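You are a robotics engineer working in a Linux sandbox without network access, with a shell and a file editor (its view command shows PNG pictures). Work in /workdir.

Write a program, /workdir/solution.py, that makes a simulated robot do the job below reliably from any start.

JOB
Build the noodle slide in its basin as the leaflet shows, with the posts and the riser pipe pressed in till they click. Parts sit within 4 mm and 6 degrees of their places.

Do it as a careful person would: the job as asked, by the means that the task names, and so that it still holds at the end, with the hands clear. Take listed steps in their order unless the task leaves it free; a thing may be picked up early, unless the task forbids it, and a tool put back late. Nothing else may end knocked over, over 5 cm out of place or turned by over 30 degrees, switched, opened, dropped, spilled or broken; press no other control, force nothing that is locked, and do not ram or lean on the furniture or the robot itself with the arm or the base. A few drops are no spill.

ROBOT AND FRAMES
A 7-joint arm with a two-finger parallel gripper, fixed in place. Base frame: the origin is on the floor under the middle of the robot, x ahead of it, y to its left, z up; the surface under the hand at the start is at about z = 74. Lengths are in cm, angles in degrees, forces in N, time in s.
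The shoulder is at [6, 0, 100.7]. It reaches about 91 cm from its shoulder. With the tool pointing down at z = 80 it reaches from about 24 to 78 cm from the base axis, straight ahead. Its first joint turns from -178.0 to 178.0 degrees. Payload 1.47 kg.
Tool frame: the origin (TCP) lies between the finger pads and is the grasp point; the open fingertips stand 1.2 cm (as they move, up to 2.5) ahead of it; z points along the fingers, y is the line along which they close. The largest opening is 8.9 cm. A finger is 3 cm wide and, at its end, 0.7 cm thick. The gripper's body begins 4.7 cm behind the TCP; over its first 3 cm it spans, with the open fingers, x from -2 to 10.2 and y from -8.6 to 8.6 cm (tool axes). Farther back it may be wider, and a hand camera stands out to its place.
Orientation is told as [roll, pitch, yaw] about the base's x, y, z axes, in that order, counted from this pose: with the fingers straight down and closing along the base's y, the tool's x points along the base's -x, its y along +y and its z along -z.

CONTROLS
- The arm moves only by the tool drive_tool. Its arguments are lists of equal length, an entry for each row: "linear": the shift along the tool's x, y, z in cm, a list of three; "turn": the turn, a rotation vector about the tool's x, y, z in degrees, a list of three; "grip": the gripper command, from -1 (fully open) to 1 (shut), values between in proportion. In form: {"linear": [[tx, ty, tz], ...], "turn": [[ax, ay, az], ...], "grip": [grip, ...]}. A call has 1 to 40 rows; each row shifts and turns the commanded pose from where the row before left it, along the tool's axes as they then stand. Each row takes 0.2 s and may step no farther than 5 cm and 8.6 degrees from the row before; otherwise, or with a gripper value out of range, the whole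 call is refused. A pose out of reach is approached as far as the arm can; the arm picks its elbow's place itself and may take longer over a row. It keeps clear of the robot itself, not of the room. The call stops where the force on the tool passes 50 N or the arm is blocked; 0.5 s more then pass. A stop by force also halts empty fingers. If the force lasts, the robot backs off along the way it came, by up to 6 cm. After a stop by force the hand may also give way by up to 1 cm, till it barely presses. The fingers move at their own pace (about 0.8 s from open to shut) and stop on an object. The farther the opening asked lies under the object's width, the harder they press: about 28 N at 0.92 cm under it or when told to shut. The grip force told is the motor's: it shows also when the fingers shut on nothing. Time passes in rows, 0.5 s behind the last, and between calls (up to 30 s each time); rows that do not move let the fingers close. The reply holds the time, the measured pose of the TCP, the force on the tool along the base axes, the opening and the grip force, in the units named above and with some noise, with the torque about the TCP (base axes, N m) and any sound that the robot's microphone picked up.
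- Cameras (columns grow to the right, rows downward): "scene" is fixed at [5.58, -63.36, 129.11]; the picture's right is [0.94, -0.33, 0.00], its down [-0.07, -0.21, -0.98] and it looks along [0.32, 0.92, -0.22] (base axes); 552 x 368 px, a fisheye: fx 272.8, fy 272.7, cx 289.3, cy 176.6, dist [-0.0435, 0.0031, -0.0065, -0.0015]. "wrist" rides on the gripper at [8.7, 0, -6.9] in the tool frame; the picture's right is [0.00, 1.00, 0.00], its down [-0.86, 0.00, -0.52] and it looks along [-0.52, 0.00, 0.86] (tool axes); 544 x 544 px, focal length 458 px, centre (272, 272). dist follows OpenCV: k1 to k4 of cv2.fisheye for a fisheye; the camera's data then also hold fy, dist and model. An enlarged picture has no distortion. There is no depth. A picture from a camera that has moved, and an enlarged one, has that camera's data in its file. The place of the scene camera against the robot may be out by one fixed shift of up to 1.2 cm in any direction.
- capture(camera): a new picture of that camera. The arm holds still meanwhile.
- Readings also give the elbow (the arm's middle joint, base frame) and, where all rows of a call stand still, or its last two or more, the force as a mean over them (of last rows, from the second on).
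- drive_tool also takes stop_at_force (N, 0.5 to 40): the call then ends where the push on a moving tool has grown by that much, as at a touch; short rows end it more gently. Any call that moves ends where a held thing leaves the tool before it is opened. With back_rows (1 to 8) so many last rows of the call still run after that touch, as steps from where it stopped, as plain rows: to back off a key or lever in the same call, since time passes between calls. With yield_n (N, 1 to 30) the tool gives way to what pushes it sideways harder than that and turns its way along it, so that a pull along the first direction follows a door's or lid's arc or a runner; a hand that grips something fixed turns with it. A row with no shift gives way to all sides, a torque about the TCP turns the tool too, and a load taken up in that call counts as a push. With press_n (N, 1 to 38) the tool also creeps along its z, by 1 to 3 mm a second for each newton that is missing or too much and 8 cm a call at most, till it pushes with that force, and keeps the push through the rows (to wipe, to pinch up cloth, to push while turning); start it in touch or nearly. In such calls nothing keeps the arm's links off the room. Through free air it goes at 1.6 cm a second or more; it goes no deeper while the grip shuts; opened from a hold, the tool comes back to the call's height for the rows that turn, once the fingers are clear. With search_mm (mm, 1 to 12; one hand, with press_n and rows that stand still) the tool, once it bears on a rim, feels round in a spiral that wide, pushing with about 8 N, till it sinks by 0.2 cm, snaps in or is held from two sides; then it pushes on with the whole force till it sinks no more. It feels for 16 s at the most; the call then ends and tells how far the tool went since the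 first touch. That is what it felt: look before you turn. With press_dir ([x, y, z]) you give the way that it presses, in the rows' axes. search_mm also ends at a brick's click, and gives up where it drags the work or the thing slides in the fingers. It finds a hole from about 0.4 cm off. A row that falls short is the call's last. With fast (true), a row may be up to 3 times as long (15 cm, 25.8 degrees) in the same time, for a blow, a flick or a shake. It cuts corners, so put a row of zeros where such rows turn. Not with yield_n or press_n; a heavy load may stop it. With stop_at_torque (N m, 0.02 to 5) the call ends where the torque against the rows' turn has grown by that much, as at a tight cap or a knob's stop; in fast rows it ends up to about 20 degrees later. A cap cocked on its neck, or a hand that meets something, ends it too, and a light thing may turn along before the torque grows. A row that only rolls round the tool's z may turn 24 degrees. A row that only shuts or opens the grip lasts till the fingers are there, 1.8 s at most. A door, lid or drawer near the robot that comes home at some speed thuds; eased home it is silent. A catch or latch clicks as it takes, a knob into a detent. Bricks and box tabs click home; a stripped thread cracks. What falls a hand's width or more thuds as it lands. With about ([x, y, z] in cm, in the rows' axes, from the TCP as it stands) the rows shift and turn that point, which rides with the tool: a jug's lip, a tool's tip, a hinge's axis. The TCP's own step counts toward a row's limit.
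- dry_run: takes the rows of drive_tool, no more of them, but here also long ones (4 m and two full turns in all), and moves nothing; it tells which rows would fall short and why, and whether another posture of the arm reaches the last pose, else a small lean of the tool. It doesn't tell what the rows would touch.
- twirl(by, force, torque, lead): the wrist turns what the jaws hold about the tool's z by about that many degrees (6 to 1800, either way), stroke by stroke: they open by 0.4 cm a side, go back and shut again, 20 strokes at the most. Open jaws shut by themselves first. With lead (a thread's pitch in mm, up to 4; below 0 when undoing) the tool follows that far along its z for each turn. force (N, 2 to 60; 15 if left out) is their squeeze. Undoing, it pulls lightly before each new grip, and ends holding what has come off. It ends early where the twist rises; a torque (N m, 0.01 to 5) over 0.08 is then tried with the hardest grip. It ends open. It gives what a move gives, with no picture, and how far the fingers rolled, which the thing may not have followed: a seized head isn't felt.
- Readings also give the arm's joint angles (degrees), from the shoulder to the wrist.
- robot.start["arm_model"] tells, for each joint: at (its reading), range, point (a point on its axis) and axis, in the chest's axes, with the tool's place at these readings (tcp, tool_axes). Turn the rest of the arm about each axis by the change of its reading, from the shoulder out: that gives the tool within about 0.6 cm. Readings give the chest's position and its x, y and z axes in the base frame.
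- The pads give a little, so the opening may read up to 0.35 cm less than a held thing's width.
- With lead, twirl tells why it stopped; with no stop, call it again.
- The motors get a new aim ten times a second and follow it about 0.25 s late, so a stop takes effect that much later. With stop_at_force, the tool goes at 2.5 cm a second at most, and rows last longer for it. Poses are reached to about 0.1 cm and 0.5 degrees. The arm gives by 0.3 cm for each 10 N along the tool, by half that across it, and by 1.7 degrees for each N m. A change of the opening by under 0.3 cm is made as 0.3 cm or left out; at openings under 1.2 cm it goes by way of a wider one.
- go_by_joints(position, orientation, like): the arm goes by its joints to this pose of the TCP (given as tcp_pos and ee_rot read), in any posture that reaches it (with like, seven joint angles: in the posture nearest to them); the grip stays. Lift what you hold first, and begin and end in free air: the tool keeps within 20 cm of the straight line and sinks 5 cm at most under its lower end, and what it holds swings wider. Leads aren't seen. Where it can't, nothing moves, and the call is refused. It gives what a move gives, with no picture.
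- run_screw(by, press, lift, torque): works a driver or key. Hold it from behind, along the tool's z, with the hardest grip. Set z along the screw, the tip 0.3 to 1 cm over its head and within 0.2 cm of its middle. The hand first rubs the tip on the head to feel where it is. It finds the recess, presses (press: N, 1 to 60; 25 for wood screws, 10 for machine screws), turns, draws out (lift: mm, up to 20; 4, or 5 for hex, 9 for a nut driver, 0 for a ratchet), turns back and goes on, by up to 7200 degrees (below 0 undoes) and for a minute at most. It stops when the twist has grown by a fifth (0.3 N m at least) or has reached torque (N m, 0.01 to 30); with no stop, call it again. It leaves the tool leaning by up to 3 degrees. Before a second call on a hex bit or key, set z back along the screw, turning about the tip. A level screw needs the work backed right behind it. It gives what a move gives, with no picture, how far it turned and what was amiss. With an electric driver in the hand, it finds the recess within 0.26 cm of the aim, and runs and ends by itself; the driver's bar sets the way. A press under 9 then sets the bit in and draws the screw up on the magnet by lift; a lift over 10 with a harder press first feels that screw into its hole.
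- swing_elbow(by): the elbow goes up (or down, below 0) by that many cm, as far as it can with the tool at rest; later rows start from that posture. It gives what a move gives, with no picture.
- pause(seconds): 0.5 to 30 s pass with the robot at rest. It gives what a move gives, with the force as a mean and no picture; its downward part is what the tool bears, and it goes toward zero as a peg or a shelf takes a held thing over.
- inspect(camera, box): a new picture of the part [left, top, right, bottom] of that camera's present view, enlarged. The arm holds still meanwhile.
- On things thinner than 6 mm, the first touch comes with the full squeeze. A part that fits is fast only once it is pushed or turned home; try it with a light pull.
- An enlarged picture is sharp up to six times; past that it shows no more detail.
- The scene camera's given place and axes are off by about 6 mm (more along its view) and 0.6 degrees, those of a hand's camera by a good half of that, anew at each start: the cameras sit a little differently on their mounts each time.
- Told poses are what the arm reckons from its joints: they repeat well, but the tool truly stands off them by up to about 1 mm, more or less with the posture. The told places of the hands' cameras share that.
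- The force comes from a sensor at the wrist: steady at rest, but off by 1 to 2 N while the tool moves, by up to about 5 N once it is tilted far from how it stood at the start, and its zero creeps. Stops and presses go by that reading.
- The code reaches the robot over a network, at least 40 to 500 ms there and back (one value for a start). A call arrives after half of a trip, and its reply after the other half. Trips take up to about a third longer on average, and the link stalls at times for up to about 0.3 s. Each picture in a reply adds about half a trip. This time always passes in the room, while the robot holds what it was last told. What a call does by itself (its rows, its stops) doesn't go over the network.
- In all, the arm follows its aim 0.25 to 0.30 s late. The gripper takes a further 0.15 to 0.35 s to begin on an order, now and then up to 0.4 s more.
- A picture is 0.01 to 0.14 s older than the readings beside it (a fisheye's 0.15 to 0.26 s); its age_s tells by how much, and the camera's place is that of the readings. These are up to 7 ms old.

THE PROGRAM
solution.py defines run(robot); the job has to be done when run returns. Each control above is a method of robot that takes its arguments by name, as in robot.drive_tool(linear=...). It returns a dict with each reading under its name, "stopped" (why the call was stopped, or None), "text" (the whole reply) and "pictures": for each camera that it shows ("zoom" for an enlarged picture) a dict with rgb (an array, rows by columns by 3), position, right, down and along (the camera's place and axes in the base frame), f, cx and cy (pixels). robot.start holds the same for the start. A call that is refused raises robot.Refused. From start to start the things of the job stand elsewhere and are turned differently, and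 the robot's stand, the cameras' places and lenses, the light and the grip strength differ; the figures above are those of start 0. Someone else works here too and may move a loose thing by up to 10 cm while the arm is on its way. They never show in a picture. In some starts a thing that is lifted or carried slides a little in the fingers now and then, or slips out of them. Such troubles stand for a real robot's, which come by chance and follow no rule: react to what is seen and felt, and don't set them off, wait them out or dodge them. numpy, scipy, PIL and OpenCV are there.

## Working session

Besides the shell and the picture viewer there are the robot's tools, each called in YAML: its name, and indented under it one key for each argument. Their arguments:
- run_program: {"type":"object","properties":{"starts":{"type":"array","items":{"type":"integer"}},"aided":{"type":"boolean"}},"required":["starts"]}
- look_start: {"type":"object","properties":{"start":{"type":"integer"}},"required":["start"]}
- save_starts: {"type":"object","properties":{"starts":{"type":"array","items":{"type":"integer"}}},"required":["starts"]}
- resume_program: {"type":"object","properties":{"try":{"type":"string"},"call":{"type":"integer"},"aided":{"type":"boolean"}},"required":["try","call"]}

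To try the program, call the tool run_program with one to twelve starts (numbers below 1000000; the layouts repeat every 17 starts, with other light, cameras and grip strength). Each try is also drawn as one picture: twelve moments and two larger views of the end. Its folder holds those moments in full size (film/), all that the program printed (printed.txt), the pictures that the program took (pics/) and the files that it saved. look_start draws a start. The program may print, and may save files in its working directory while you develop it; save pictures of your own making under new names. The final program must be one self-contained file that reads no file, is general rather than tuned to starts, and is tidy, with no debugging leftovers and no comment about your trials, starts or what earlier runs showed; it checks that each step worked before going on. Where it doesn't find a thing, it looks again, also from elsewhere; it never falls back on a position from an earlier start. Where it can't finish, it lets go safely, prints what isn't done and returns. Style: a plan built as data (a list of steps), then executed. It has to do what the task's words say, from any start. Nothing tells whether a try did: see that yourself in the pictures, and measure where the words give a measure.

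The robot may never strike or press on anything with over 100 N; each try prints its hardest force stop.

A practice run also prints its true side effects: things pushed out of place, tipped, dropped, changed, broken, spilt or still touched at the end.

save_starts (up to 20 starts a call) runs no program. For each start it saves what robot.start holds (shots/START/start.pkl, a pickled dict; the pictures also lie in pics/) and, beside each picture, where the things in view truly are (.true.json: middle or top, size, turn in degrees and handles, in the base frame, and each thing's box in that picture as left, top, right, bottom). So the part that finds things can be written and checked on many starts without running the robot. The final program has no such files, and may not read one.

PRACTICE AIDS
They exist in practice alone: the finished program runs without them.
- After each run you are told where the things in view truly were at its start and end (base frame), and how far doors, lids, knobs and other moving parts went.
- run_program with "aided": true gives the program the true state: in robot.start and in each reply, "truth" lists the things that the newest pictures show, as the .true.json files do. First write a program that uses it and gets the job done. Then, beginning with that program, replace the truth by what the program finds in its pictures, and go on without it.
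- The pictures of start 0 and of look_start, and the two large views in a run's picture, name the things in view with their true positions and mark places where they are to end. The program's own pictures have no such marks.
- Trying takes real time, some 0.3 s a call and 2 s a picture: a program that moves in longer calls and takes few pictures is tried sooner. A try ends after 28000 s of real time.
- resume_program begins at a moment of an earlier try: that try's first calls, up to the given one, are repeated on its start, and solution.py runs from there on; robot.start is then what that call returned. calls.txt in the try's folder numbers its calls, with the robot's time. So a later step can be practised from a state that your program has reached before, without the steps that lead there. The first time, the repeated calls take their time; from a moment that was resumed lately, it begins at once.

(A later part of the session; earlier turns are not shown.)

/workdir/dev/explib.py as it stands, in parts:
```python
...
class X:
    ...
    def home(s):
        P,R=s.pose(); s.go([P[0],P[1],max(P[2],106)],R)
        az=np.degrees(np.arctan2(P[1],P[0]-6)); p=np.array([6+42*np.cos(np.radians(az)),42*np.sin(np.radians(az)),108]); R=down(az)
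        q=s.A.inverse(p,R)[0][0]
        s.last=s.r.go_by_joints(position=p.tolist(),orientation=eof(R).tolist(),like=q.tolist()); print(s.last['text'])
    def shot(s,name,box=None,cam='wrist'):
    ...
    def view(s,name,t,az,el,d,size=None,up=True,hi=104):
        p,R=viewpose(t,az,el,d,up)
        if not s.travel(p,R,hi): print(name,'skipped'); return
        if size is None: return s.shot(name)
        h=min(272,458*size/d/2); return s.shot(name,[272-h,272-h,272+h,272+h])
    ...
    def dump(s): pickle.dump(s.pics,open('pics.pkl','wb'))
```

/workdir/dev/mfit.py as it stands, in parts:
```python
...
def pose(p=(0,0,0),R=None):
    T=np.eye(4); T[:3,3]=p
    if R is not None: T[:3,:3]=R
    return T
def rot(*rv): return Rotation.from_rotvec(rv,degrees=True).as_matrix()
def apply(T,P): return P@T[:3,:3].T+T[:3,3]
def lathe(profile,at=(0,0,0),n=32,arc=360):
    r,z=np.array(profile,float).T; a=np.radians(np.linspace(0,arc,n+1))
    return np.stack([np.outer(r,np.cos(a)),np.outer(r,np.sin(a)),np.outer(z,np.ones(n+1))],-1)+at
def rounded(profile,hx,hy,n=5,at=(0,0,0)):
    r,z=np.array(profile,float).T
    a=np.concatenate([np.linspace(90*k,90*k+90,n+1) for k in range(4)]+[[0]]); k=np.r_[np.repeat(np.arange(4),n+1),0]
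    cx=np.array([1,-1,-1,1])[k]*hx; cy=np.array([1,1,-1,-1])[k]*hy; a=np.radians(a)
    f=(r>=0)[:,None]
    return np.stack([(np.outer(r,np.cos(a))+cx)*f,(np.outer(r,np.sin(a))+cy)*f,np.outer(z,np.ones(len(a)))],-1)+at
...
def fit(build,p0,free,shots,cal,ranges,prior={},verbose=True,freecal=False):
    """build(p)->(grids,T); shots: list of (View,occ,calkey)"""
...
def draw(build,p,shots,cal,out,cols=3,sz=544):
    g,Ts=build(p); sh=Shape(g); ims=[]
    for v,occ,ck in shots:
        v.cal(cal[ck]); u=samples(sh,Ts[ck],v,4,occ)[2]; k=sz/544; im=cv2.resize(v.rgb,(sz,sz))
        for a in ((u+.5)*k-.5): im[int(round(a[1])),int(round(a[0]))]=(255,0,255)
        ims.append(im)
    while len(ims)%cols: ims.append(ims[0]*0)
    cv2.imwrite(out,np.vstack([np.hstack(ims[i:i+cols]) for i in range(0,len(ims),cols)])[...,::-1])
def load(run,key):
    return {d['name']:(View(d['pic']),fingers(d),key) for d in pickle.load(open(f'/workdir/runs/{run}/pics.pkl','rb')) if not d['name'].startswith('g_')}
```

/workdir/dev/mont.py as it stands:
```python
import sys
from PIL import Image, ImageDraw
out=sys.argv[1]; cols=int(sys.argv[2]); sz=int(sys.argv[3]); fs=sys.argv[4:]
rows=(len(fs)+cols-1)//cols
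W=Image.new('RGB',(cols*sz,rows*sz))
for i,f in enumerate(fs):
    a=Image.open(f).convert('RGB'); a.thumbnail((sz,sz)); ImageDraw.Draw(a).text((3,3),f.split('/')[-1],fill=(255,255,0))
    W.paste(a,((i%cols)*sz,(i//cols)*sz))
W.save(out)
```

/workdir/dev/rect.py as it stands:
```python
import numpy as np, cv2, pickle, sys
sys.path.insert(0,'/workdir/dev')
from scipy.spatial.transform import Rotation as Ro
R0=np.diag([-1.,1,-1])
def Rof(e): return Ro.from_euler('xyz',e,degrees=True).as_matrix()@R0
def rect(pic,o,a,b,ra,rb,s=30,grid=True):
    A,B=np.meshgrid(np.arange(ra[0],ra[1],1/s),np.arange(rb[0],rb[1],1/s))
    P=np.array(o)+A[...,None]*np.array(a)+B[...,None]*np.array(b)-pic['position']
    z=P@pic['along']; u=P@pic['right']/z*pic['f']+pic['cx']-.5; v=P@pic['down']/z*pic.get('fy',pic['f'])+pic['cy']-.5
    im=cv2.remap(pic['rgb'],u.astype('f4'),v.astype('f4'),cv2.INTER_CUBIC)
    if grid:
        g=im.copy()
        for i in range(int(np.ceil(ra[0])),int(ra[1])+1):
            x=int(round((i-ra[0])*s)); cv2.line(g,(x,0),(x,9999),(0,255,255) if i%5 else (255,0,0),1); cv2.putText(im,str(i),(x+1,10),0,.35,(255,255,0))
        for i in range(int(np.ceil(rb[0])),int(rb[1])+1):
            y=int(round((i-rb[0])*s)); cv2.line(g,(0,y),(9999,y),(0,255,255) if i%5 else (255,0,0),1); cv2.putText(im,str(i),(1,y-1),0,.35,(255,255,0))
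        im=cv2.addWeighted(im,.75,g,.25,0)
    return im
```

View /workdir/pics/a.png

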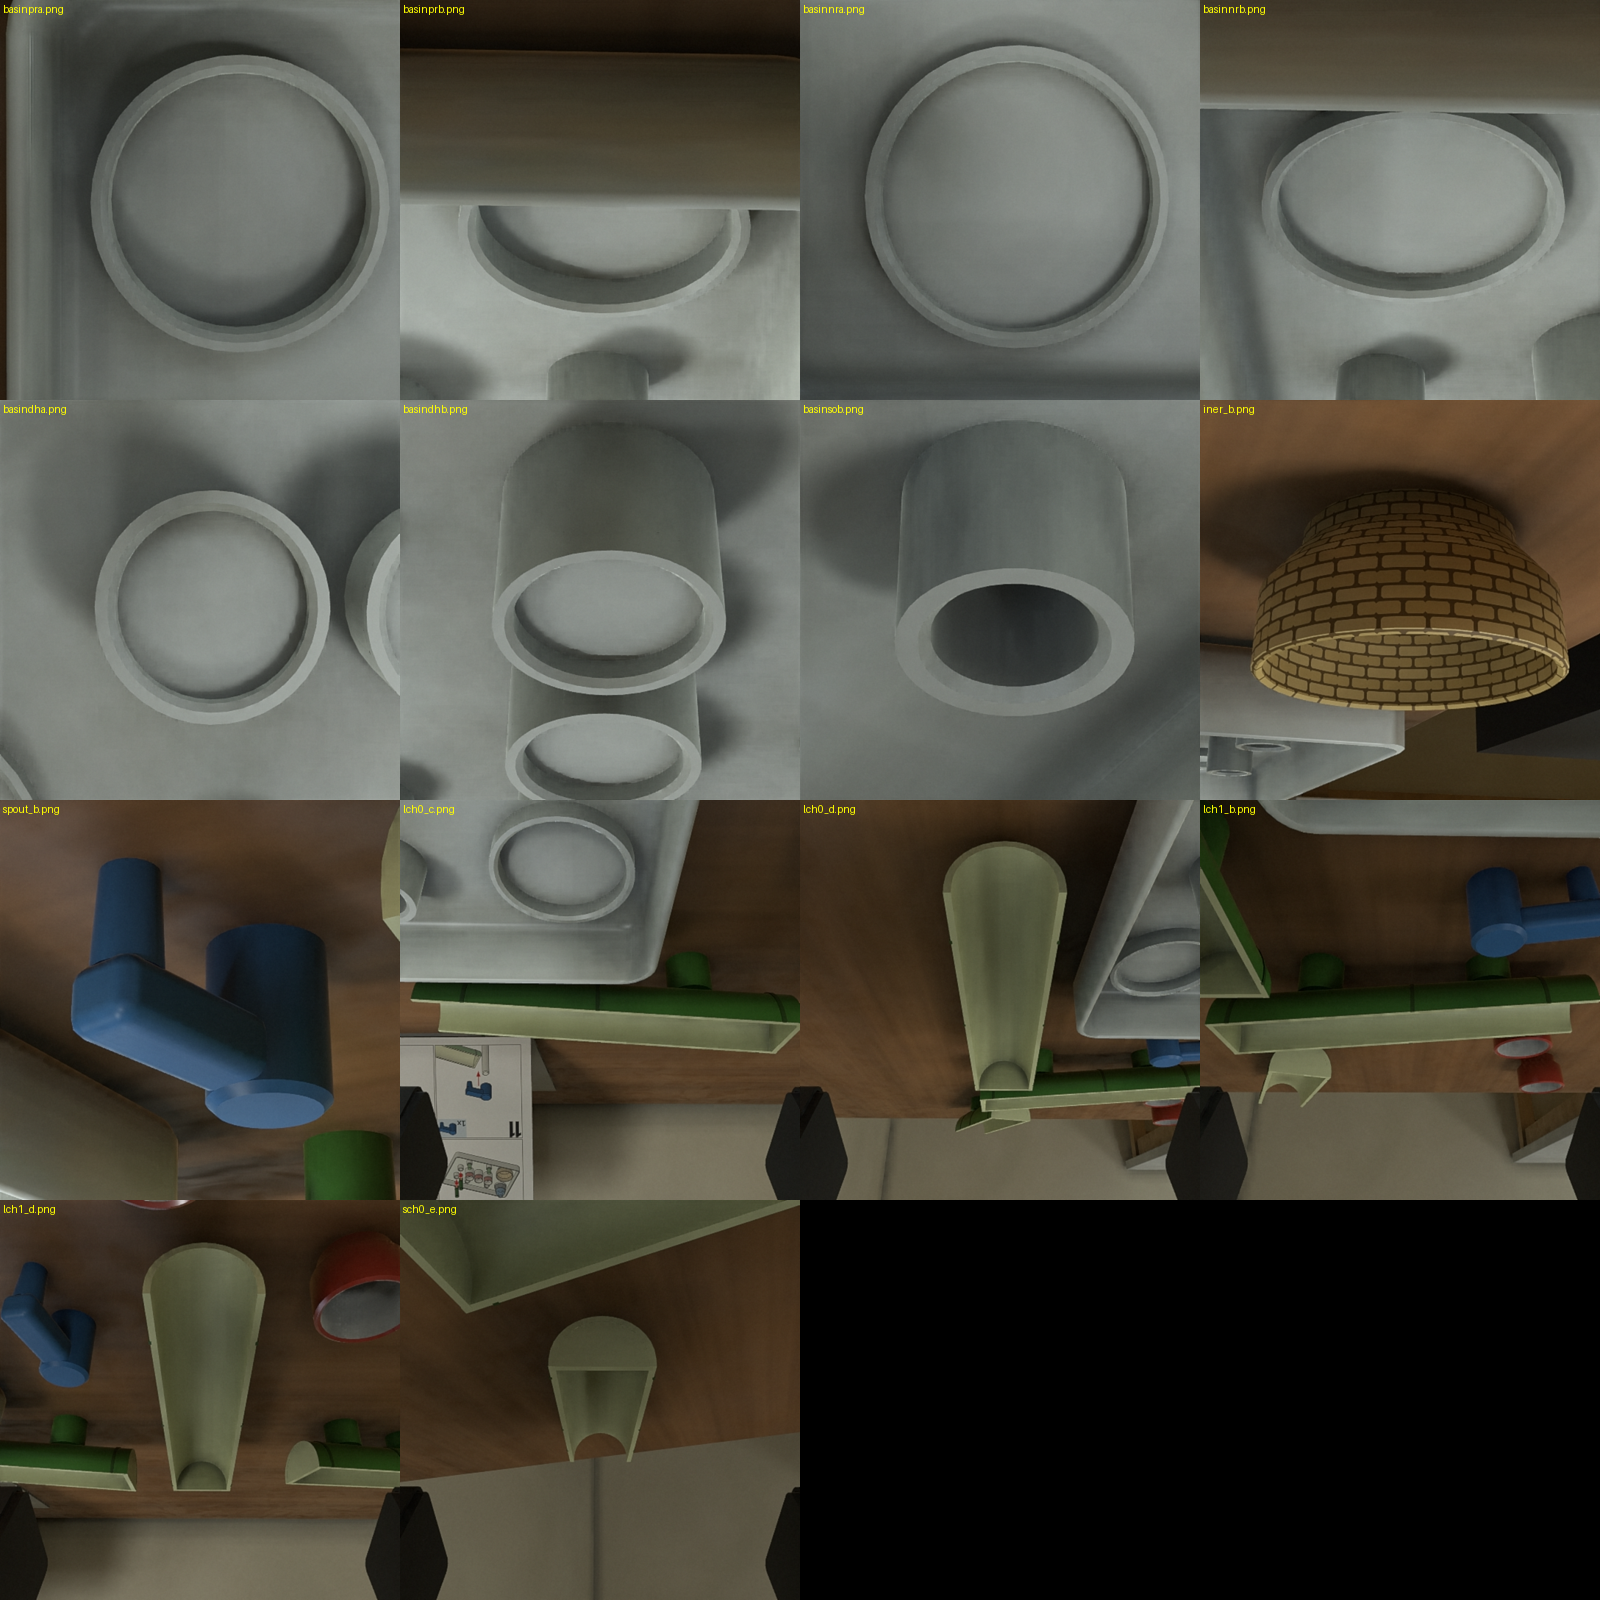

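```bash
cd /workdir/dev; cat > m_basin.py <<'E'
from mfit import *
A=load('006_start1',1); B=load('005_start2',2); C=load('007_start8',3)
p=dict(x1=41.78,y1=5.,a1=-90.3,x2=47.1,y2=16.8,a2=-88.2,x3=42.9,y3=15.3,a3=-91.,
 t0x=-5.8,t0y=7.,t1x=5.2,t1y=7.,m0x=11.8,m0y=5.5,m1x=11.8,m1y=-1.3,s0x=-2.2,s0y=-7.,s1x=8.8,s1y=-7.,d0x=-4.,d0y=0.,d1x=1.2,d1y=0.,d2x=6.4,d2y=0.,px=-13.9,py=7.,nx=-11.4,ny=-6.3,
 fl=.4,sh=3.2,so=1.46,si=1.2,sb=1.03,sc=.18,dh=4.2,do=2.26,di=2.02,db=1.85,dc=.18,df=3.4,ph=1.4,po=3.22,pi=3.02,pb=2.83,pc=.18,nh=1.,no=3.75,ni=3.55,nb=3.38,nc=.18,H=4.24,hx=18.,hy=12.,cr=1.6,wt=.35,tp=0.,bz=0.1)
def build(p):
    g=[]; fl=p['fl']
    ring=lambda k,bot:[(p[k+'o'],fl),(p[k+'o'],p[k+'h']),(p[k+'i'],p[k+'h']),(p[k+'b'],p[k+'h']-p[k+'c']),(p[k+'b'],bot),(0,bot)]
    for k in ('t0','t1','m0','m1','s0','s1'): g.append(lathe(ring('s',.8),(p[k+'x'],p[k+'y'],0)))
    for k in ('d0','d1','d2'): g.append(lathe(ring('d',p['df']),(p[k+'x'],p[k+'y'],0)))
    for k in 'pn': g.append(lathe(ring(k,fl),(p[k+'x'],p[k+'y'],0)))
    c=p['cr']; w=p['wt']; g.append(rounded([(c-p['tp'],p['bz']),(c,p['H']),(c-w,p['H']),(c-w-p['tp'],fl)],p['hx']-c,p['hy']-c))
    return g,{k:pose((p[f'x{k}'],p[f'y{k}'],74),rot(0,0,p[f'a{k}'])) for k in (1,2,3)}
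shots=[D[k] for D in (A,B,C) for k in D if k.startswith('basin')]
cal={1:np.array([ 0.305, -0.086,  0.427, -0.347,  0.101,  0.254]),2:np.array([0.07, -0.144,  0.188,  0.261,  0.206, -0.028]),3:np.zeros(6)}
p,cal=fit(build,p,['x3','y3','a3'],shots,cal,[14,14,12,10,10,8,8,6,6,5,4,4,3,3],freecal=True)
fr=[k for k in p if k not in('y2','bz')]
p,cal=fit(build,p,fr,shots,cal,[3,3,3,2,2,2,2],freecal=True)
p,cal=fit(build,p,fr,shots,cal,[2,2,2,2,1.5,1.5,1.5],freecal=True)
pickle.dump((p,cal),open('/workdir/dev/basin_fit.pkl','wb'))
draw(build,p,[C[k] for k in 'basinpra basinprb basinnra basinnrb basindhb basinsob'.split()],cal,'/workdir/pics/a.png')
E
time python3 m_basin.py
```

```text
n 52186 med 0.364 {'x3': 42.891, 'y3': 15.342, 'a3': -91.03} {1: array([ 0.314, -0.087,  0.434, -0.343,  0.091,  0.248]), 2: array([ 0.063, -0.128,  0.21 ,  0.284,  0.216, -0.025]), 3: array([-0.191, -0.18 ,  0.357, -0.334, -0.035, -0.04 ])}
n 52262 med 0.28 {'x1': 41.78, 'y1': 4.993, 'a1': -90.323, 'x2': 47.089, 'a2': -88.211, 'x3': 42.888, 'y3': 15.33, 'a3': -90.947, 't0x': -5.815, 't0y': 7.014, 't1x': 5.188, 't1y': 7.007, 'm0x': 11.791, 'm0y': 5.505, 'm1x': 11.792, 'm1y': -1.296, 's0x': -2.22, 's0y': -6.992, 's1x': 8.784, 's1y': -7.001, 'd0x': -4.019, 'd0y': -0.005, 'd1x': 1.184, 'd1y': 0.003, 'd2x': 6.39, 'd2y': 0.001, 'px': -13.874, 'py': 7.021, 'nx': -11.374, 'ny': -6.273, 'fl': 0.491, 'sh': 3.216, 'so': 1.457, 'si': 1.169, 'sb': 1.018, 'sc': 0.161, 'dh': 4.179, 'do': 2.261, 'di': 2.02, 'db': 1.871, 'dc': 0.163, 'df': 3.58, 'ph': 1.474, 'po': 3.194, 'pi': 3.016, 'pb': 2.854, 'pc': 0.332, 'nh': 0.959, 'no': 3.738, 'ni': 3.545, 'nb': 3.403, 'nc': 0.234, 'H': 4.238, 'hx': 17.988, 'hy': 11.991, 'cr': 1.589, 'wt': 0.334, 'tp': -0.01} {1: array([ 0.31 , -0.088,  0.443, -0.348,  0.094,  0.276]),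 2: array([ 0.086, -0.161,  0.224,  0.241,  0.191, -0.021]), 3: array([-0.22 , -0.165,  0.359, -0.31 ,  0.014, -0.099])}
n 51112 med 0.255 {'x1': 41.781, 'y1': 4.993, 'a1': -90.309, 'x2': 47.086, 'a2': -88.21, 'x3': 42.888, 'y3': 15.329, 'a3': -90.968, 't0x': -5.816, 't0y': 7.012, 't1x': 5.186, 't1y': 7.006, 'm0x': 11.79, 'm0y': 5.504, 'm1x': 11.79, 'm1y': -1.297, 's0x': -2.223, 's0y': -6.991, 's1x': 8.782, 's1y': -7.001, 'd0x': -4.02, 'd0y': -0.006, 'd1x': 1.182, 'd1y': 0.003, 'd2x': 6.389, 'd2y': 0.001, 'px': -13.859, 'py': 7.027, 'nx': -11.365, 'ny': -6.273, 'fl': 0.625, 'sh': 3.213, 'so': 1.457, 'si': 1.172, 'sb': 1.018, 'sc': 0.16, 'dh': 4.179, 'do': 2.261, 'di': 2.02, 'db': 1.871, 'dc': 0.163, 'df': 3.581, 'ph': 1.525, 'po': 3.175, 'pi': 3.001, 'pb': 2.834, 'pc': 0.614, 'nh': 0.954, 'no': 3.736, 'ni': 3.535, 'nb': 3.412, 'nc': 0.242, 'H': 4.236, 'hx': 17.987, 'hy': 11.992, 'cr': 1.589, 'wt': 0.335, 'tp': -0.008} {1: array([ 0.308, -0.089,  0.446, -0.35 ,  0.097,  0.26 ]), 2: array([ 0.089, -0.164,  0.221,  0.24 ,  0.187, -0.019]), 3: array([-0.22 , -0.164,  0.362, -0.308,  0.015, -0.077])}
real	0m25.347s
user	0m28.616s
sys	0m0.855s
```

View /workdir/pics/a.png

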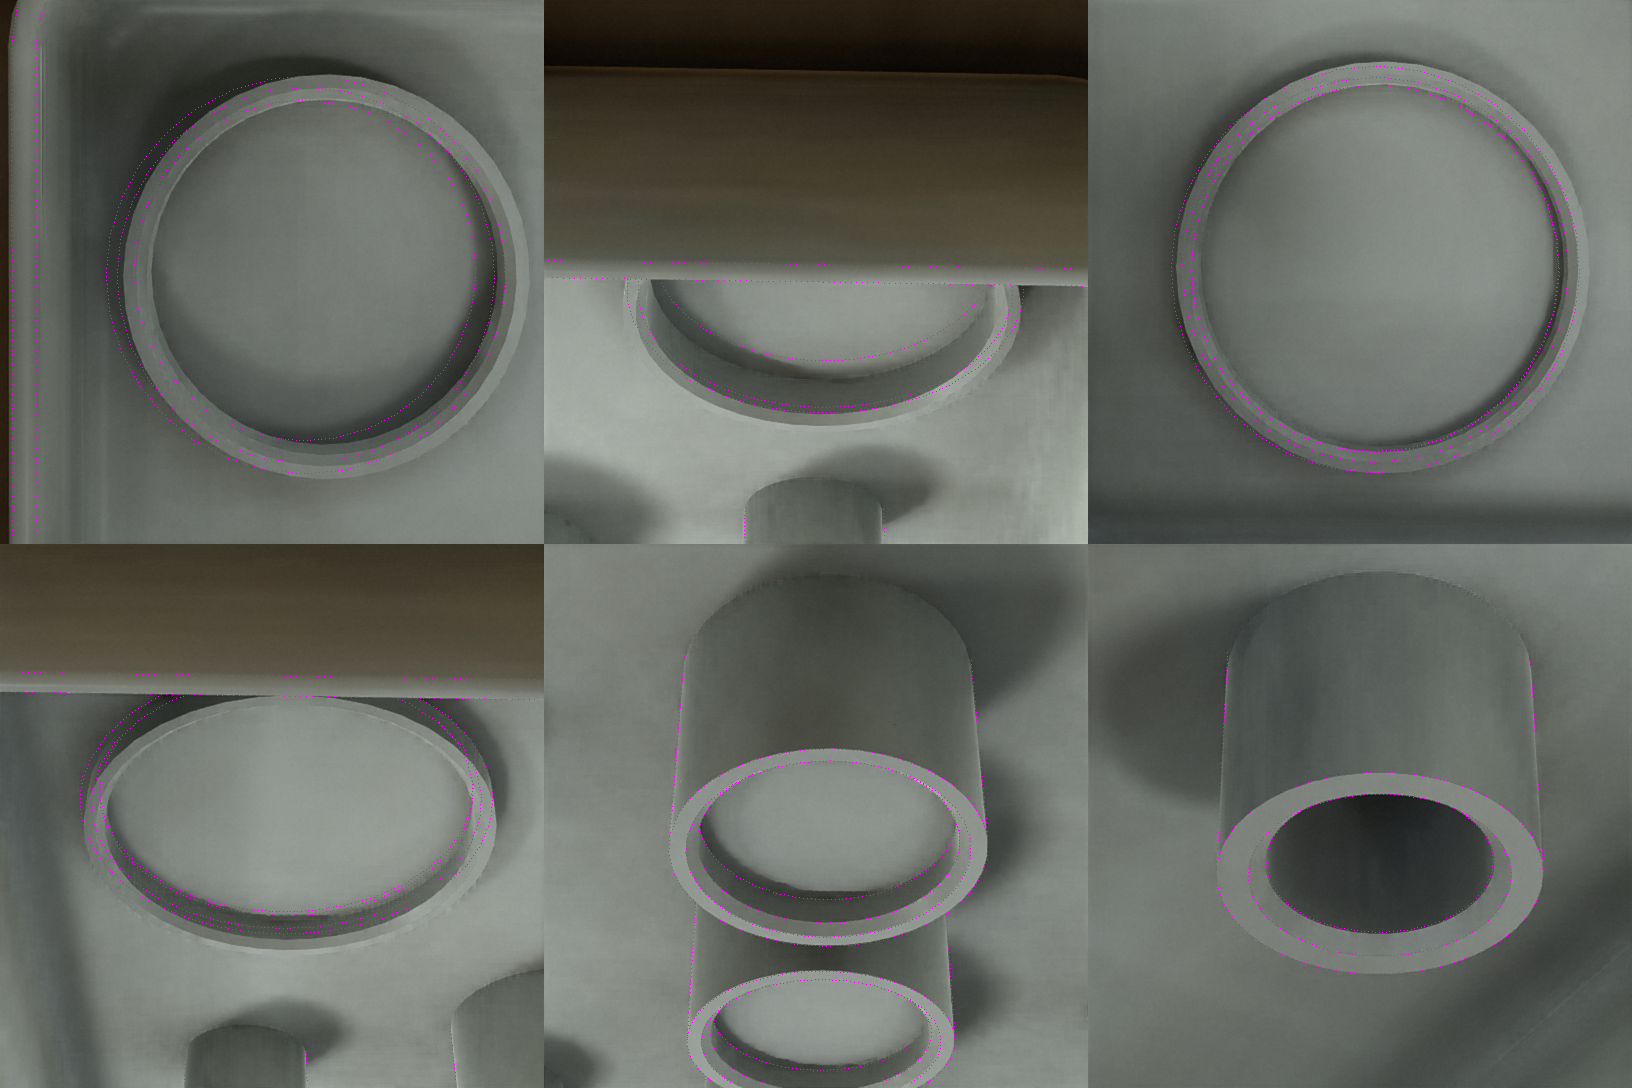

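```bash
cd /workdir/dev; sed -i 's/px=-13.9,py=7.,nx=-11.4,ny=-6.3/px=-13.6,py=7.,nx=-11.2,ny=-6.2/; s/fl=.4,/fl=.5,/; s/ph=1.4,po=3.22,pi=3.02,pb=2.83,pc=.18,nh=1.,no=3.75,ni=3.55,nb=3.38,nc=.18/ph=1.7,po=3.22,pi=3.0,pb=2.83,pc=.16,nh=1.25,no=3.72,ni=3.5,nb=3.33,nc=.16/; s/not in(.y2.,.bz.)/not in("y2","bz","pc","nc")/; s/df=3.4/df=3.3/; s/3:np.zeros(6)/3:np.array([-0.22 , -0.164,  0.362, -0.308,  0.015, -0.077])/; s/\[14,14,12,10,10,8,8,6,6,5,4,4,3,3\]/[3,3]/' m_basin.py; python3 m_basin.py | tail -1
cat > m_parts.py <<'E'
from mfit import *
A=load('006_start1',1); B=load('005_start2',2); C=load('007_start8',3)
cal=pickle.load(open('basin_fit.pkl','rb'))[1]
def go(name,mk,p,places,shots,fixed=()):
    cal2={}; sh=[]
    for i,(pl,ss) in enumerate(zip(places,shots)):
        p.update({f'x{i}':pl[0],f'y{i}':pl[1],f'a{i}':pl[2] if len(pl)>2 else 0.})
        for v,o,k in ss: cal2[i]=cal[k]; sh.append((v,o,i))
    build=lambda p:(mk(p),{i:pose((p[f'x{i}'],p[f'y{i}'],74),rot(0,0,p[f'a{i}'])) for i in cal2})
    pf=[f'{c}{i}' for i in cal2 for c in ('xya' if len(places[i])>2 else 'xy')]
    print(name)
    p,_=fit(build,p,pf,sh,cal2,[8,6,5,4],verbose=False)
    p,_=fit(build,p,[k for k in p if k not in fixed and (k in pf or not k[-1].isdigit())],sh,cal2,[6,5,5,4,4,3,3,3,2,2,2,1.5,1.5])
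    draw(build,p,sh[:6],cal2,f'/workdir/pics/f_{name}.png')
go('pump',lambda p:[lathe([(0,0),(p['r']-p['c'],0),(p['r'],p['c']),(p['r'],p['h']-p['d']),(p['r']-p['d'],p['h']),(p['n'],p['h']),(p['n'],p['H']),(p['i'],p['H']),(p['b'],p['H']-.16),(p['b'],5),(0,5)])],
   dict(r=2.35,c=.2,h=5.5,d=.3,n=1.25,H=7.3,i=.95,b=.8),[(25,-27.1),(36.9,-35.3),(66,-15.1)],[[A['pump_a'],A['pump_b']],[B['pump_top'],B['pump_side']],[C['pump_a']]])
go('screen',lambda p:[lathe([(p['b'],0),(p['r'],0),(p['r'],p['H']),(p['i'],p['H']),(p['b'],p['H']-.15),(p['b'],0)])],
   dict(r=2.75,H=3.6,i=2.52,b=2.4),[(28.1,-38.4),(32,-13.7),(60.3,-34.3)],[[A['reen_a']],[B['reen_top']],[C['reen_a']]])
go('dish',lambda p:[lathe([(0,0),(p['f'],0),(p['f'],p['fh']),(p['r'],p['s']),(p['r'],p['H']-.1),(p['r']-.1,p['H']),(p['i'],p['H']),(p['i'],p['s']),(p['f']-.3,p['fh']),(p['f']-.3,.3),(0,.3)])],
   dict(f=1.8,fh=.9,r=2.25,s=1.5,H=3.2,i=2.0),[(29.7,31.7),(41.4,54.6)],[[A['dish_a'],A['dish_b']],[C['dish_a']]])
go('strainer',lambda p:[lathe([(0,0),(p['f'],0),(p['f'],p['fh']),(p['r'],p['s']),(p['r'],p['H']),(p['i'],p['H']),(p['i'],p['s']),(p['f']-.4,p['fh']),(p['f']-.4,.3),(0,.3)])],
   dict(f=3.25,fh=1.,r=4.5,s=2.8,H=4.4,i=4.2),[(38.6,-25.8),(43.9,-9.5),(35.5,-14.9)],[[A['iner_a'],A['iner_b']],[B['iner_top']],[C['iner_a'],C['iner_b']]])
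go('spout',lambda p:[lathe([(0,0),(p['r'],0),(p['r'],p['H']-.2),(p['r']-.2,p['H']),(0,p['H'])]),lathe([(0,p['nz']),(p['nr'],p['nz']),(p['nq'],2.4),(0,2.4)],(p['nx'],0,0)),rounded([(-1,p['lo']),(.1,p['lo']),(.25,p['lo']+.15),(.25,p['hi']-.15),(.1,p['hi']),(-1,p['hi'])],p['L']/2-.25,p['w']-.25,2,(p['L']/2,0,0))],
   dict(r=1.3,H=3.6,nz=0.,nr=.62,nq=.7,nx=4.2,lo=2.1,hi=3.4,L=5.,w=.8),[(57.7-1.85*.63,55.4+1.85*.777,-51),(38.3-1.85*.777,68.5+1.85*.63,-39),(44.5+1.85*.98,39.6+1.85*.19,-169)],[[A['spout_a']],[B['pump_spout_side']],[C['spout_a'],C['spout_b']]])
def chute(p):
    R,r,a,b,t=p['R'],p['r'],p['a'],p['b'],p['t']
    g=lathe([(0,a),(R,a),(R,b),(r,b),(r,a+t),(0,a+t)],n=16,arc=180)[...,[2,0,1]]*[1,-1,-1]
    cut=[np.array([[(x0,s*y0,0),(x1,s*y1,0)] for (x0,y0),(x1,y1) in zip([(a,0),(a,R),(b,R)],[(a+t,0),(a+t,r),(b,r)])],float)[:,::-s] for s in (1,-1)]
    T=pose((0,0,p['z']),rot(0,p['sl'],0))
    return [apply(T,x) for x in [g]+cut]+[lathe([(0,0),(p['sr'],0),(p['sr'],2.2),(0,2.2)],(s*p['d'],0,0)) for s in (1,-1)]
go('long',chute,dict(R=2.4,r=2.1,a=-11.25,b=11.25,t=.3,z=4.8,sl=3.5,sr=1.4,d=5.5),[(50.7,47.5,180),(59.9,30.6,-90),(44.2,39.1,180),(65.2,28.8,1)],[[C['lch1_a'],C['lch1_b'],C['lch1_d']],[C['lch0_c'],C['lch0_a'],C['lch0_d']],[B['long_chute_top']],[A['lch_c']]])
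go('short',chute,dict(R=2.4,r=2.1,a=-8,b=8,t=.3,z=4.6,sl=3.5,sr=1.4,d=3.4),[(61.6,62.9,70),(30.4,49.8,150),(67.9,55.4,-178)],[[C['sch0_a'],C['sch0_e'],C['lch1_d']],[A['sch_a'],A['sch_c']],[B['short_chute_side']]])
E
python3 m_parts.py; python3 mont.py ../pics/b.png 2 816 ../pics/f_pump.png ../pics/f_dish.png ../pics/f_strainer.png ../pics/f_spout.png
```

```text
n 52561 med 0.226 {'x1': 41.782, 'y1': 4.996, 'a1': -90.195, 'x2': 47.091, 'a2': -88.187, 'x3': 42.891, 'y3': 15.332, 'a3': -90.956, 't0x': -5.815, 't0y': 7.013, 't1x': 5.19, 't1y': 7.006, 'm0x': 11.796, 'm0y': 5.503, 'm1x': 11.795, 'm1y': -1.301, 's0x': -2.221, 's0y': -6.993, 's1x': 8.791, 's1y': -7.01, 'd0x': -4.011, 'd0y': -0.005, 'd1x': 1.186, 'd1y': 0.004, 'd2x': 6.392, 'd2y': -0.001, 'px': -13.524, 'py': 7.018, 'nx': -11.221, 'ny': -6.196, 'fl': 0.8, 'sh': 3.216, 'so': 1.458, 'si': 1.172, 'sb': 1.019, 'sc': 0.159, 'dh': 4.181, 'do': 2.262, 'di': 2.02, 'db': 1.872, 'dc': 0.164, 'df': 3.585, 'ph': 1.707, 'po': 3.212, 'pi': 3.001, 'pb': 2.853, 'nh': 1.411, 'no': 3.711, 'ni': 3.504, 'nb': 3.354, 'H': 4.242, 'hx': 17.995, 'hy': 11.996, 'cr': 1.585, 'wt': 0.337, 'tp': -0.011} {1: array([ 0.302, -0.071,  0.427, -0.322,  0.109,  0.148]), 2: array([ 0.077, -0.157,  0.212,  0.243,  0.205, -0.021]), 3: array([-0.196, -0.169,  0.346, -0.321, -0.023, -0.105])}
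pump
n 3497 med 0.181 {'r': 2.378, 'c': 0.171, 'h': 5.457, 'd': 0.272, 'n': 1.257, 'H': 7.291, 'i': 0.98, 'b': 0.827, 'x0': 25.053, 'y0': -27.193, 'x1': 36.923, 'y1': -35.241, 'x2': 65.983, 'y2': -15.047} 
screen
n 2426 med 0.149 {'r': 2.778, 'H': 3.626, 'i': 2.551, 'b': 2.452, 'x0': 28.192, 'y0': -38.45, 'x1': 31.938, 'y1': -13.621, 'x2': 60.278, 'y2': -34.213} 
dish
n 3099 med 0.249 {'f': 1.744, 'fh': 0.649, 'r': 2.206, 's': 1.382, 'H': 3.301, 'i': 1.942, 'x0': 29.738, 'y0': 31.732, 'x1': 41.379, 'y1': 54.658} 
strainer
n 5026 med 0.277 {'f': 3.204, 'fh': 1.045, 'r': 4.482, 's': 2.886, 'H': 4.421, 'i': 4.202, 'x0': 38.613, 'y0': -25.821, 'x1': 43.889, 'y1': -9.424, 'x2': 35.45, 'y2': -14.877} 
spout
n 2507 med 0.241 {'r': 1.305, 'H': 3.601, 'nz': 0.034, 'nr': 0.594, 'nq': 0.706, 'nx': 4.229, 'lo': 2.103, 'hi': 3.354, 'L': 4.957, 'w': 0.798, 'x0': 56.655, 'y0': 56.864, 'a0': -51.515, 'x1': 36.837, 'y1': 69.551, 'a1': -41.136, 'x2': 46.296, 'y2': 39.999, 'a2': -169.382} 
long
n 3005 med 0.159 {'R': 2.424, 'r': 2.089, 'a': -11.321, 'b': 11.253, 't': 0.349, 'z': 4.688, 'sl': 4.031, 'sr': 1.431, 'd': 5.509, 'x0': 50.656, 'y0': 47.499, 'a0': 180.01, 'x1': 59.875, 'y1': 30.582, 'a1': -89.487, 'x2': 44.122, 'y2': 39.132, 'a2': 180.399, 'x3': 65.283, 'y3': 28.879, 'a3': 0.861} 
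short
n 1492 med 0.222 {'R': 2.609, 'r': 2.09, 'a': -7.95, 'b': 8.033, 't': 0.269, 'z': 4.536, 'sl': 3.922, 'sr': 1.469, 'd': 3.429, 'x0': 61.612, 'y0': 62.885, 'a0': 69.729, 'x1': 30.488, 'y1': 49.775, 'a1': 150.073, 'x2': 67.855, 'y2': 55.424, 'a2': -178.891} 
```

View /workdir/pics/a.png

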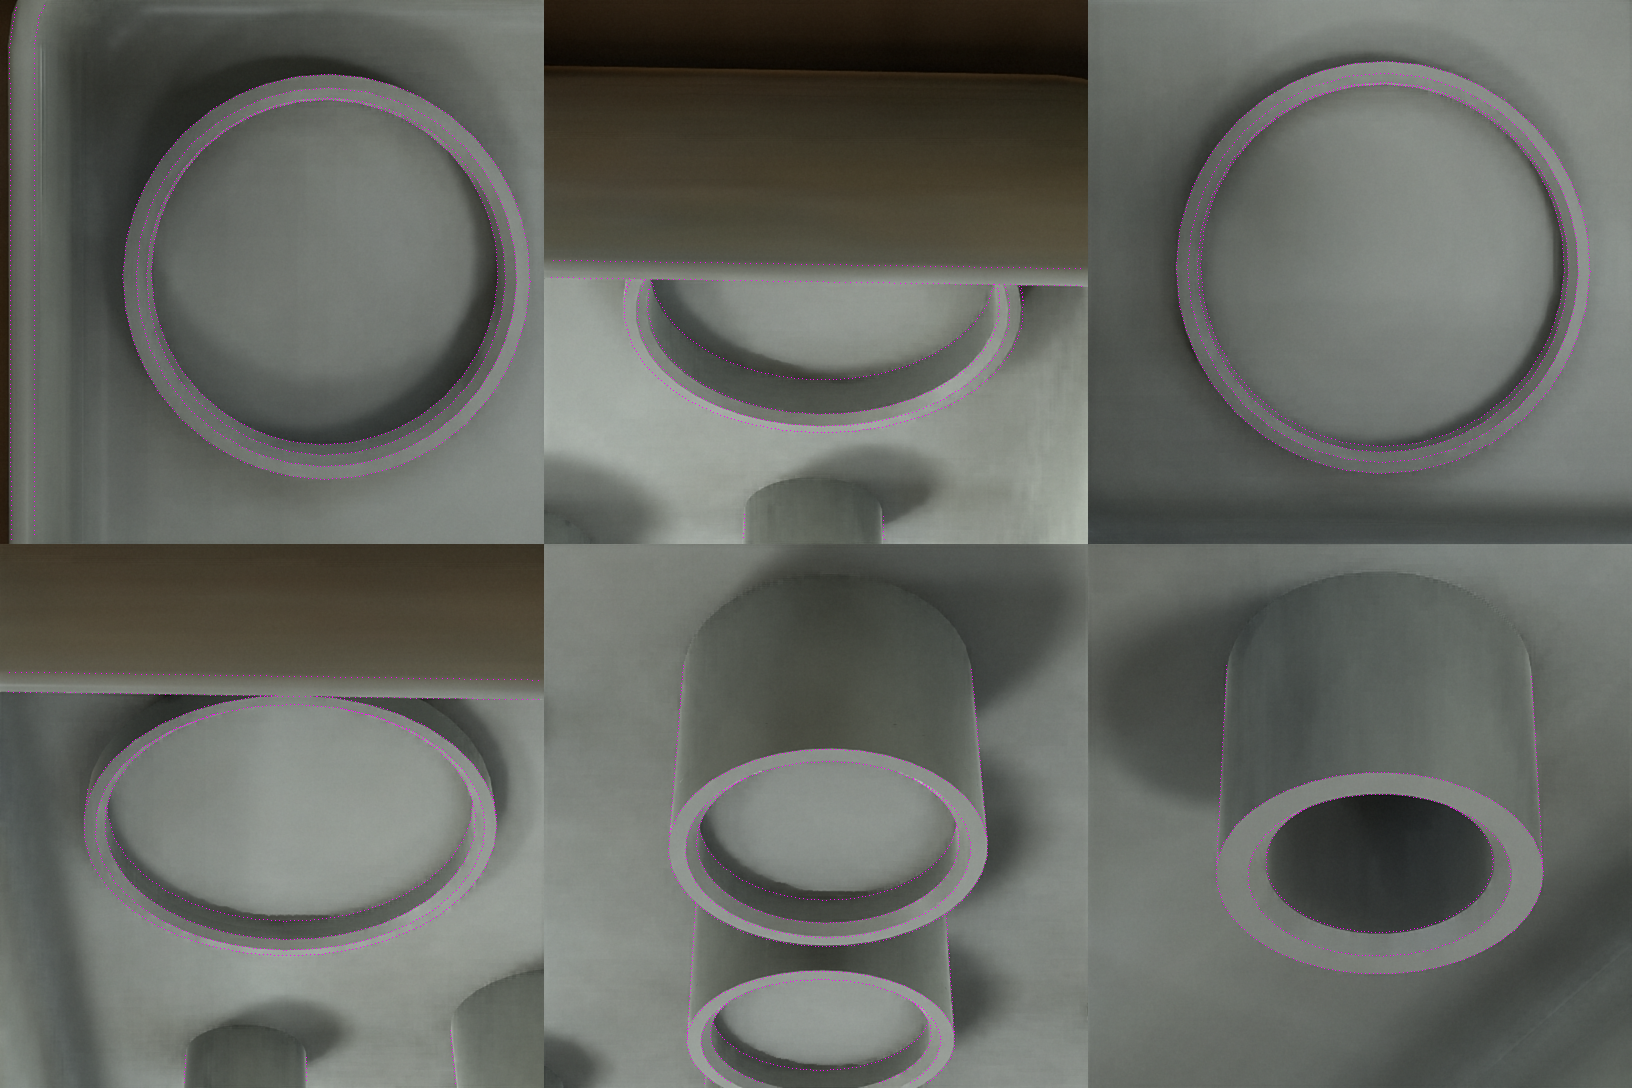

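View /workdir/pics/f_long.png

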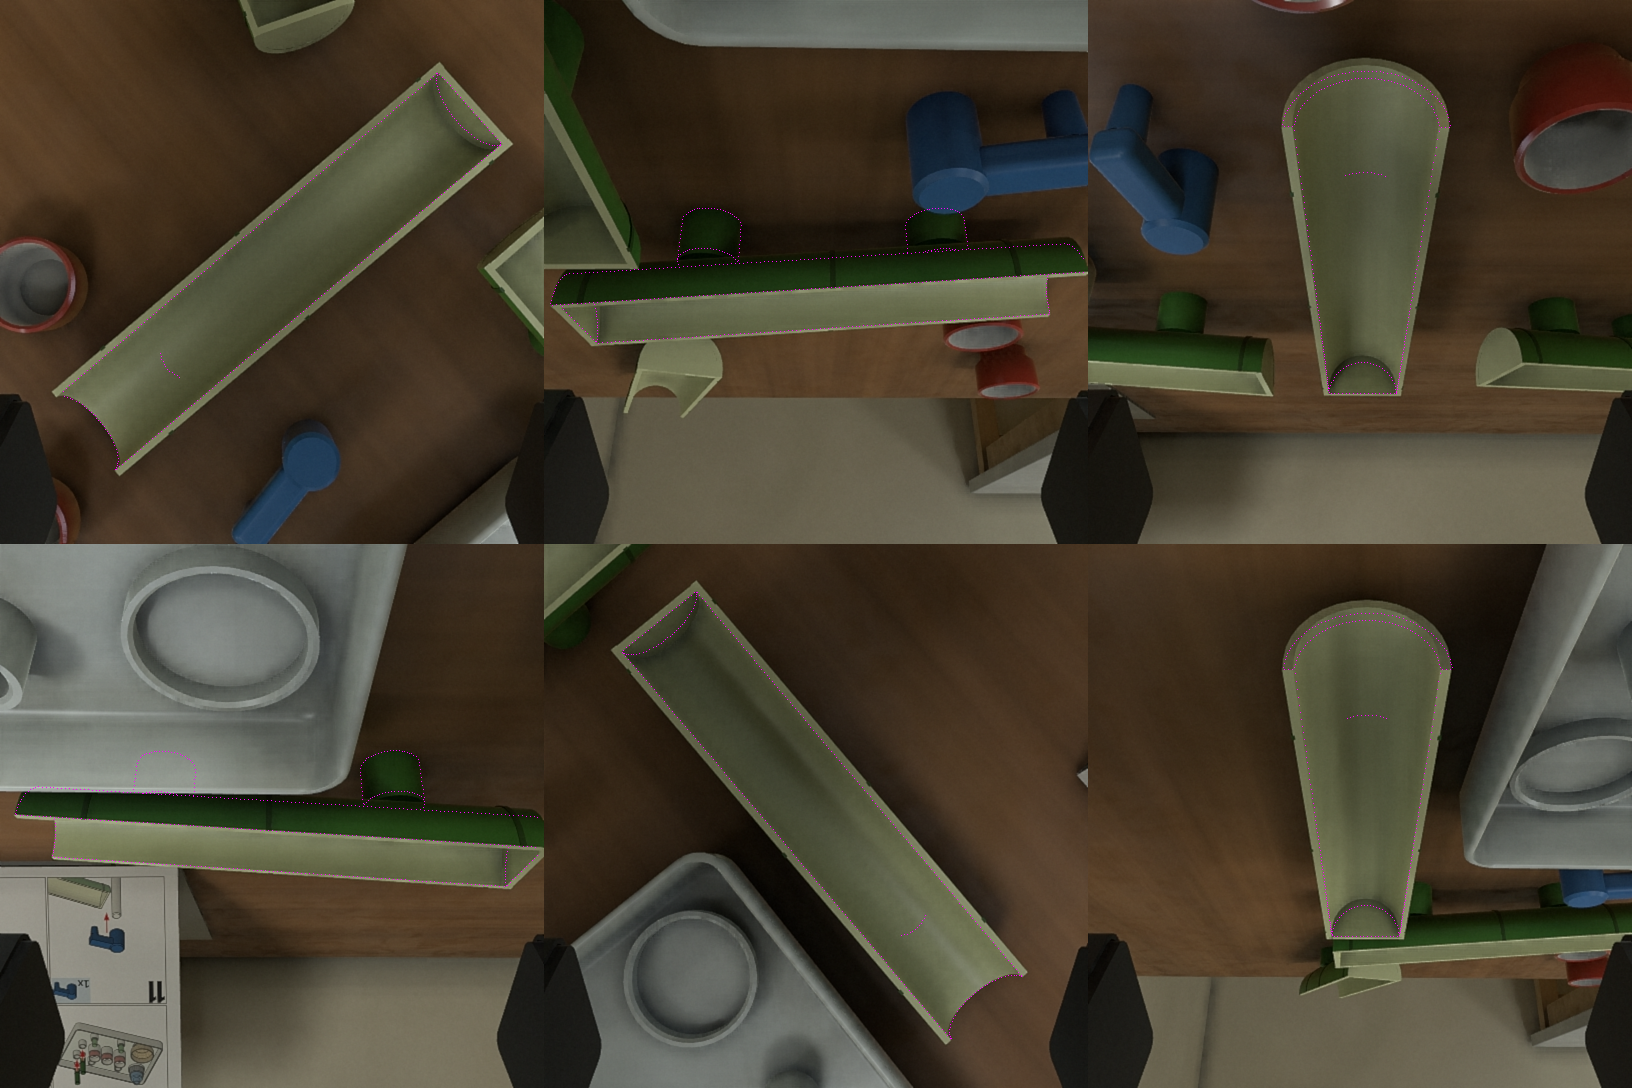

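```bash
cd /workdir/dev; python3 - <<'E'
import pickle
seen=set()
for r in ('005_start2','006_start1','007_start8'):
    for d in pickle.load(open(f'../runs/{r}/pics.pkl','rb')):
        for o in d['truth'] or []:
            k=(r,o['name'])
            if k not in seen and not any(w in o['name'] for w in ('post','chute','dish','pump','noodle')):
                seen.add(k); print(r,{a:b for a,b in o.items() if a!='box'})
E
python3 - <<'E'
import sys; sys.path.insert(0,'/workdir/dev')
from rect import *
from mfit import *
cal=pickle.load(open('/workdir/dev/basin_fit.pkl','rb'))[1]
A=load('006_start1',1)
def pic(v):
    v.cal(cal[1]); return dict(rgb=v.rgb,f=v.f,cx=v.c[0]+.5,cy=v.c[1]+.5,position=v.T[:3,3],right=v.T[:3,0],down=v.T[:3,1],along=v.T[:3,2])
R=rot(0,0,-65)
a=[rect(pic(A[k][0]),[56.4,-26.8,z],R[:,0],-R[:,1],(-10,15),(-5,10),32) for k,z in (('rack_a',74.8),('rack_b',74.8),('rack_a',76.8),('rack_b',76.8))]
cv2.imwrite('/workdir/pics/a.png',np.vstack([np.hstack(a[:2]),np.hstack(a[2:])])[...,::-1])
E
```

```text
(no output)
```

View /workdir/pics/a.png

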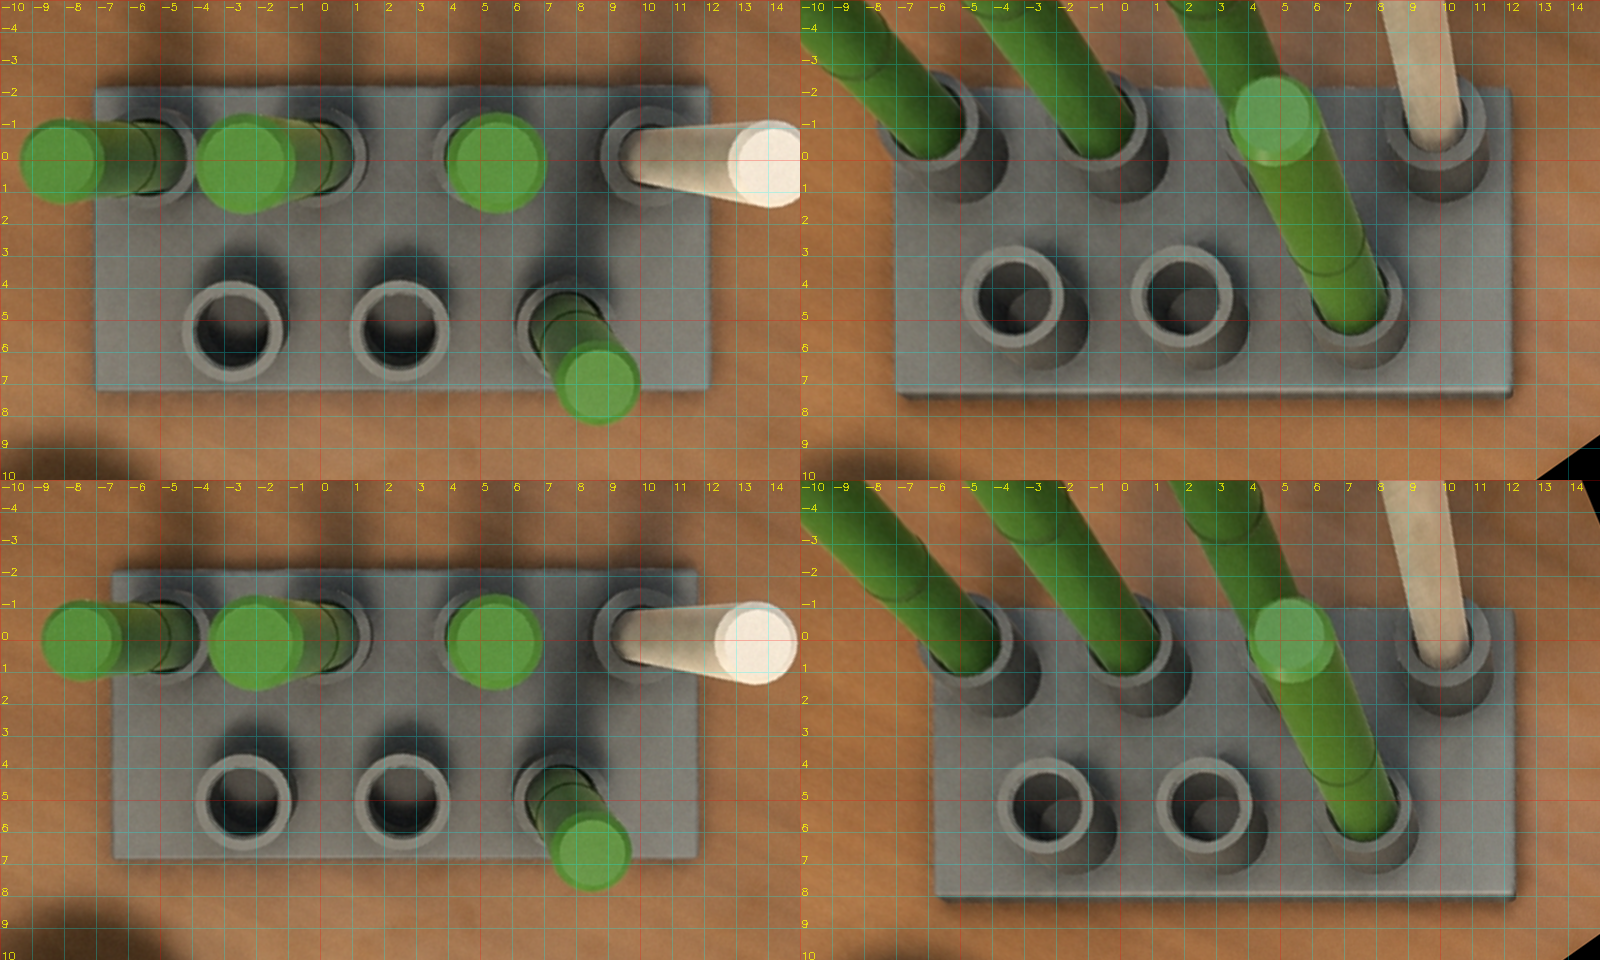

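```bash
cd /workdir; cat > dev/e4.py <<'E'
def run(robot):
    x=X(robot); T=robot.start['truth']
    G=lambda n,i=0:[o for o in T if o['name']==n][i]
    x.home()
    V=[((40,-28),-25,103),((62,-24),-20,90),((66,14),0,85),((58,52),35,90),((38,52),45,100),((40,10),0,105)]
    if x.pose()[0][1]>10: V=[V[i] for i in (4,3,2,1,0,5)]
    for i,(t,az,el) in enumerate(V): x.view(f's{i}',[*t,74],az,el,50)
    b=np.array(G('noodle basin')['centre']); b[2]=76; a=np.degrees(np.arctan2(b[1],b[0]-6))
    for i,(az,el,d) in enumerate([(a-100,112,38),(a,125,36),(a+100,112,38)]):
        x.view(f'basin{i}',b,az,el,d)
    x.dump()
E
cat dev/kin.py dev/explib.py dev/e4.py | sed "s/print('plan'.*/pass/; s/; print(s.last\['text'\])//" > solution.py
```

```text
(no output)
```

save_starts:
  starts: [17,34,51,68,85,102,1003,5015,99994,123456,654321,777777]

```text
shots/17: start.pkl, pics/000_scene.true.json, pics/000_wrist.true.json
shots/34: start.pkl, pics/000_scene.true.json, pics/000_wrist.true.json
shots/51: start.pkl, pics/000_scene.true.json, pics/000_wrist.true.json
shots/68: start.pkl, pics/000_scene.true.json, pics/000_wrist.true.json
shots/85: start.pkl, pics/000_scene.true.json, pics/000_wrist.true.json
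shots/102: start.pkl, pics/000_scene.true.json, pics/000_wrist.true.json
shots/1003: start.pkl, pics/000_scene.true.json, pics/000_wrist.true.json
shots/5015: start.pkl, pics/000_scene.true.json, pics/000_wrist.true.json
shots/99994: start.pkl, pics/000_scene.true.json, pics/000_wrist.true.json
shots/123456: start.pkl, pics/000_scene.true.json, pics/000_wrist.true.json
shots/654321: start.pkl, pics/000_scene.true.json, pics/000_wrist.true.json
shots/777777: start.pkl, pics/000_scene.true.json, pics/000_wrist.true.json
```

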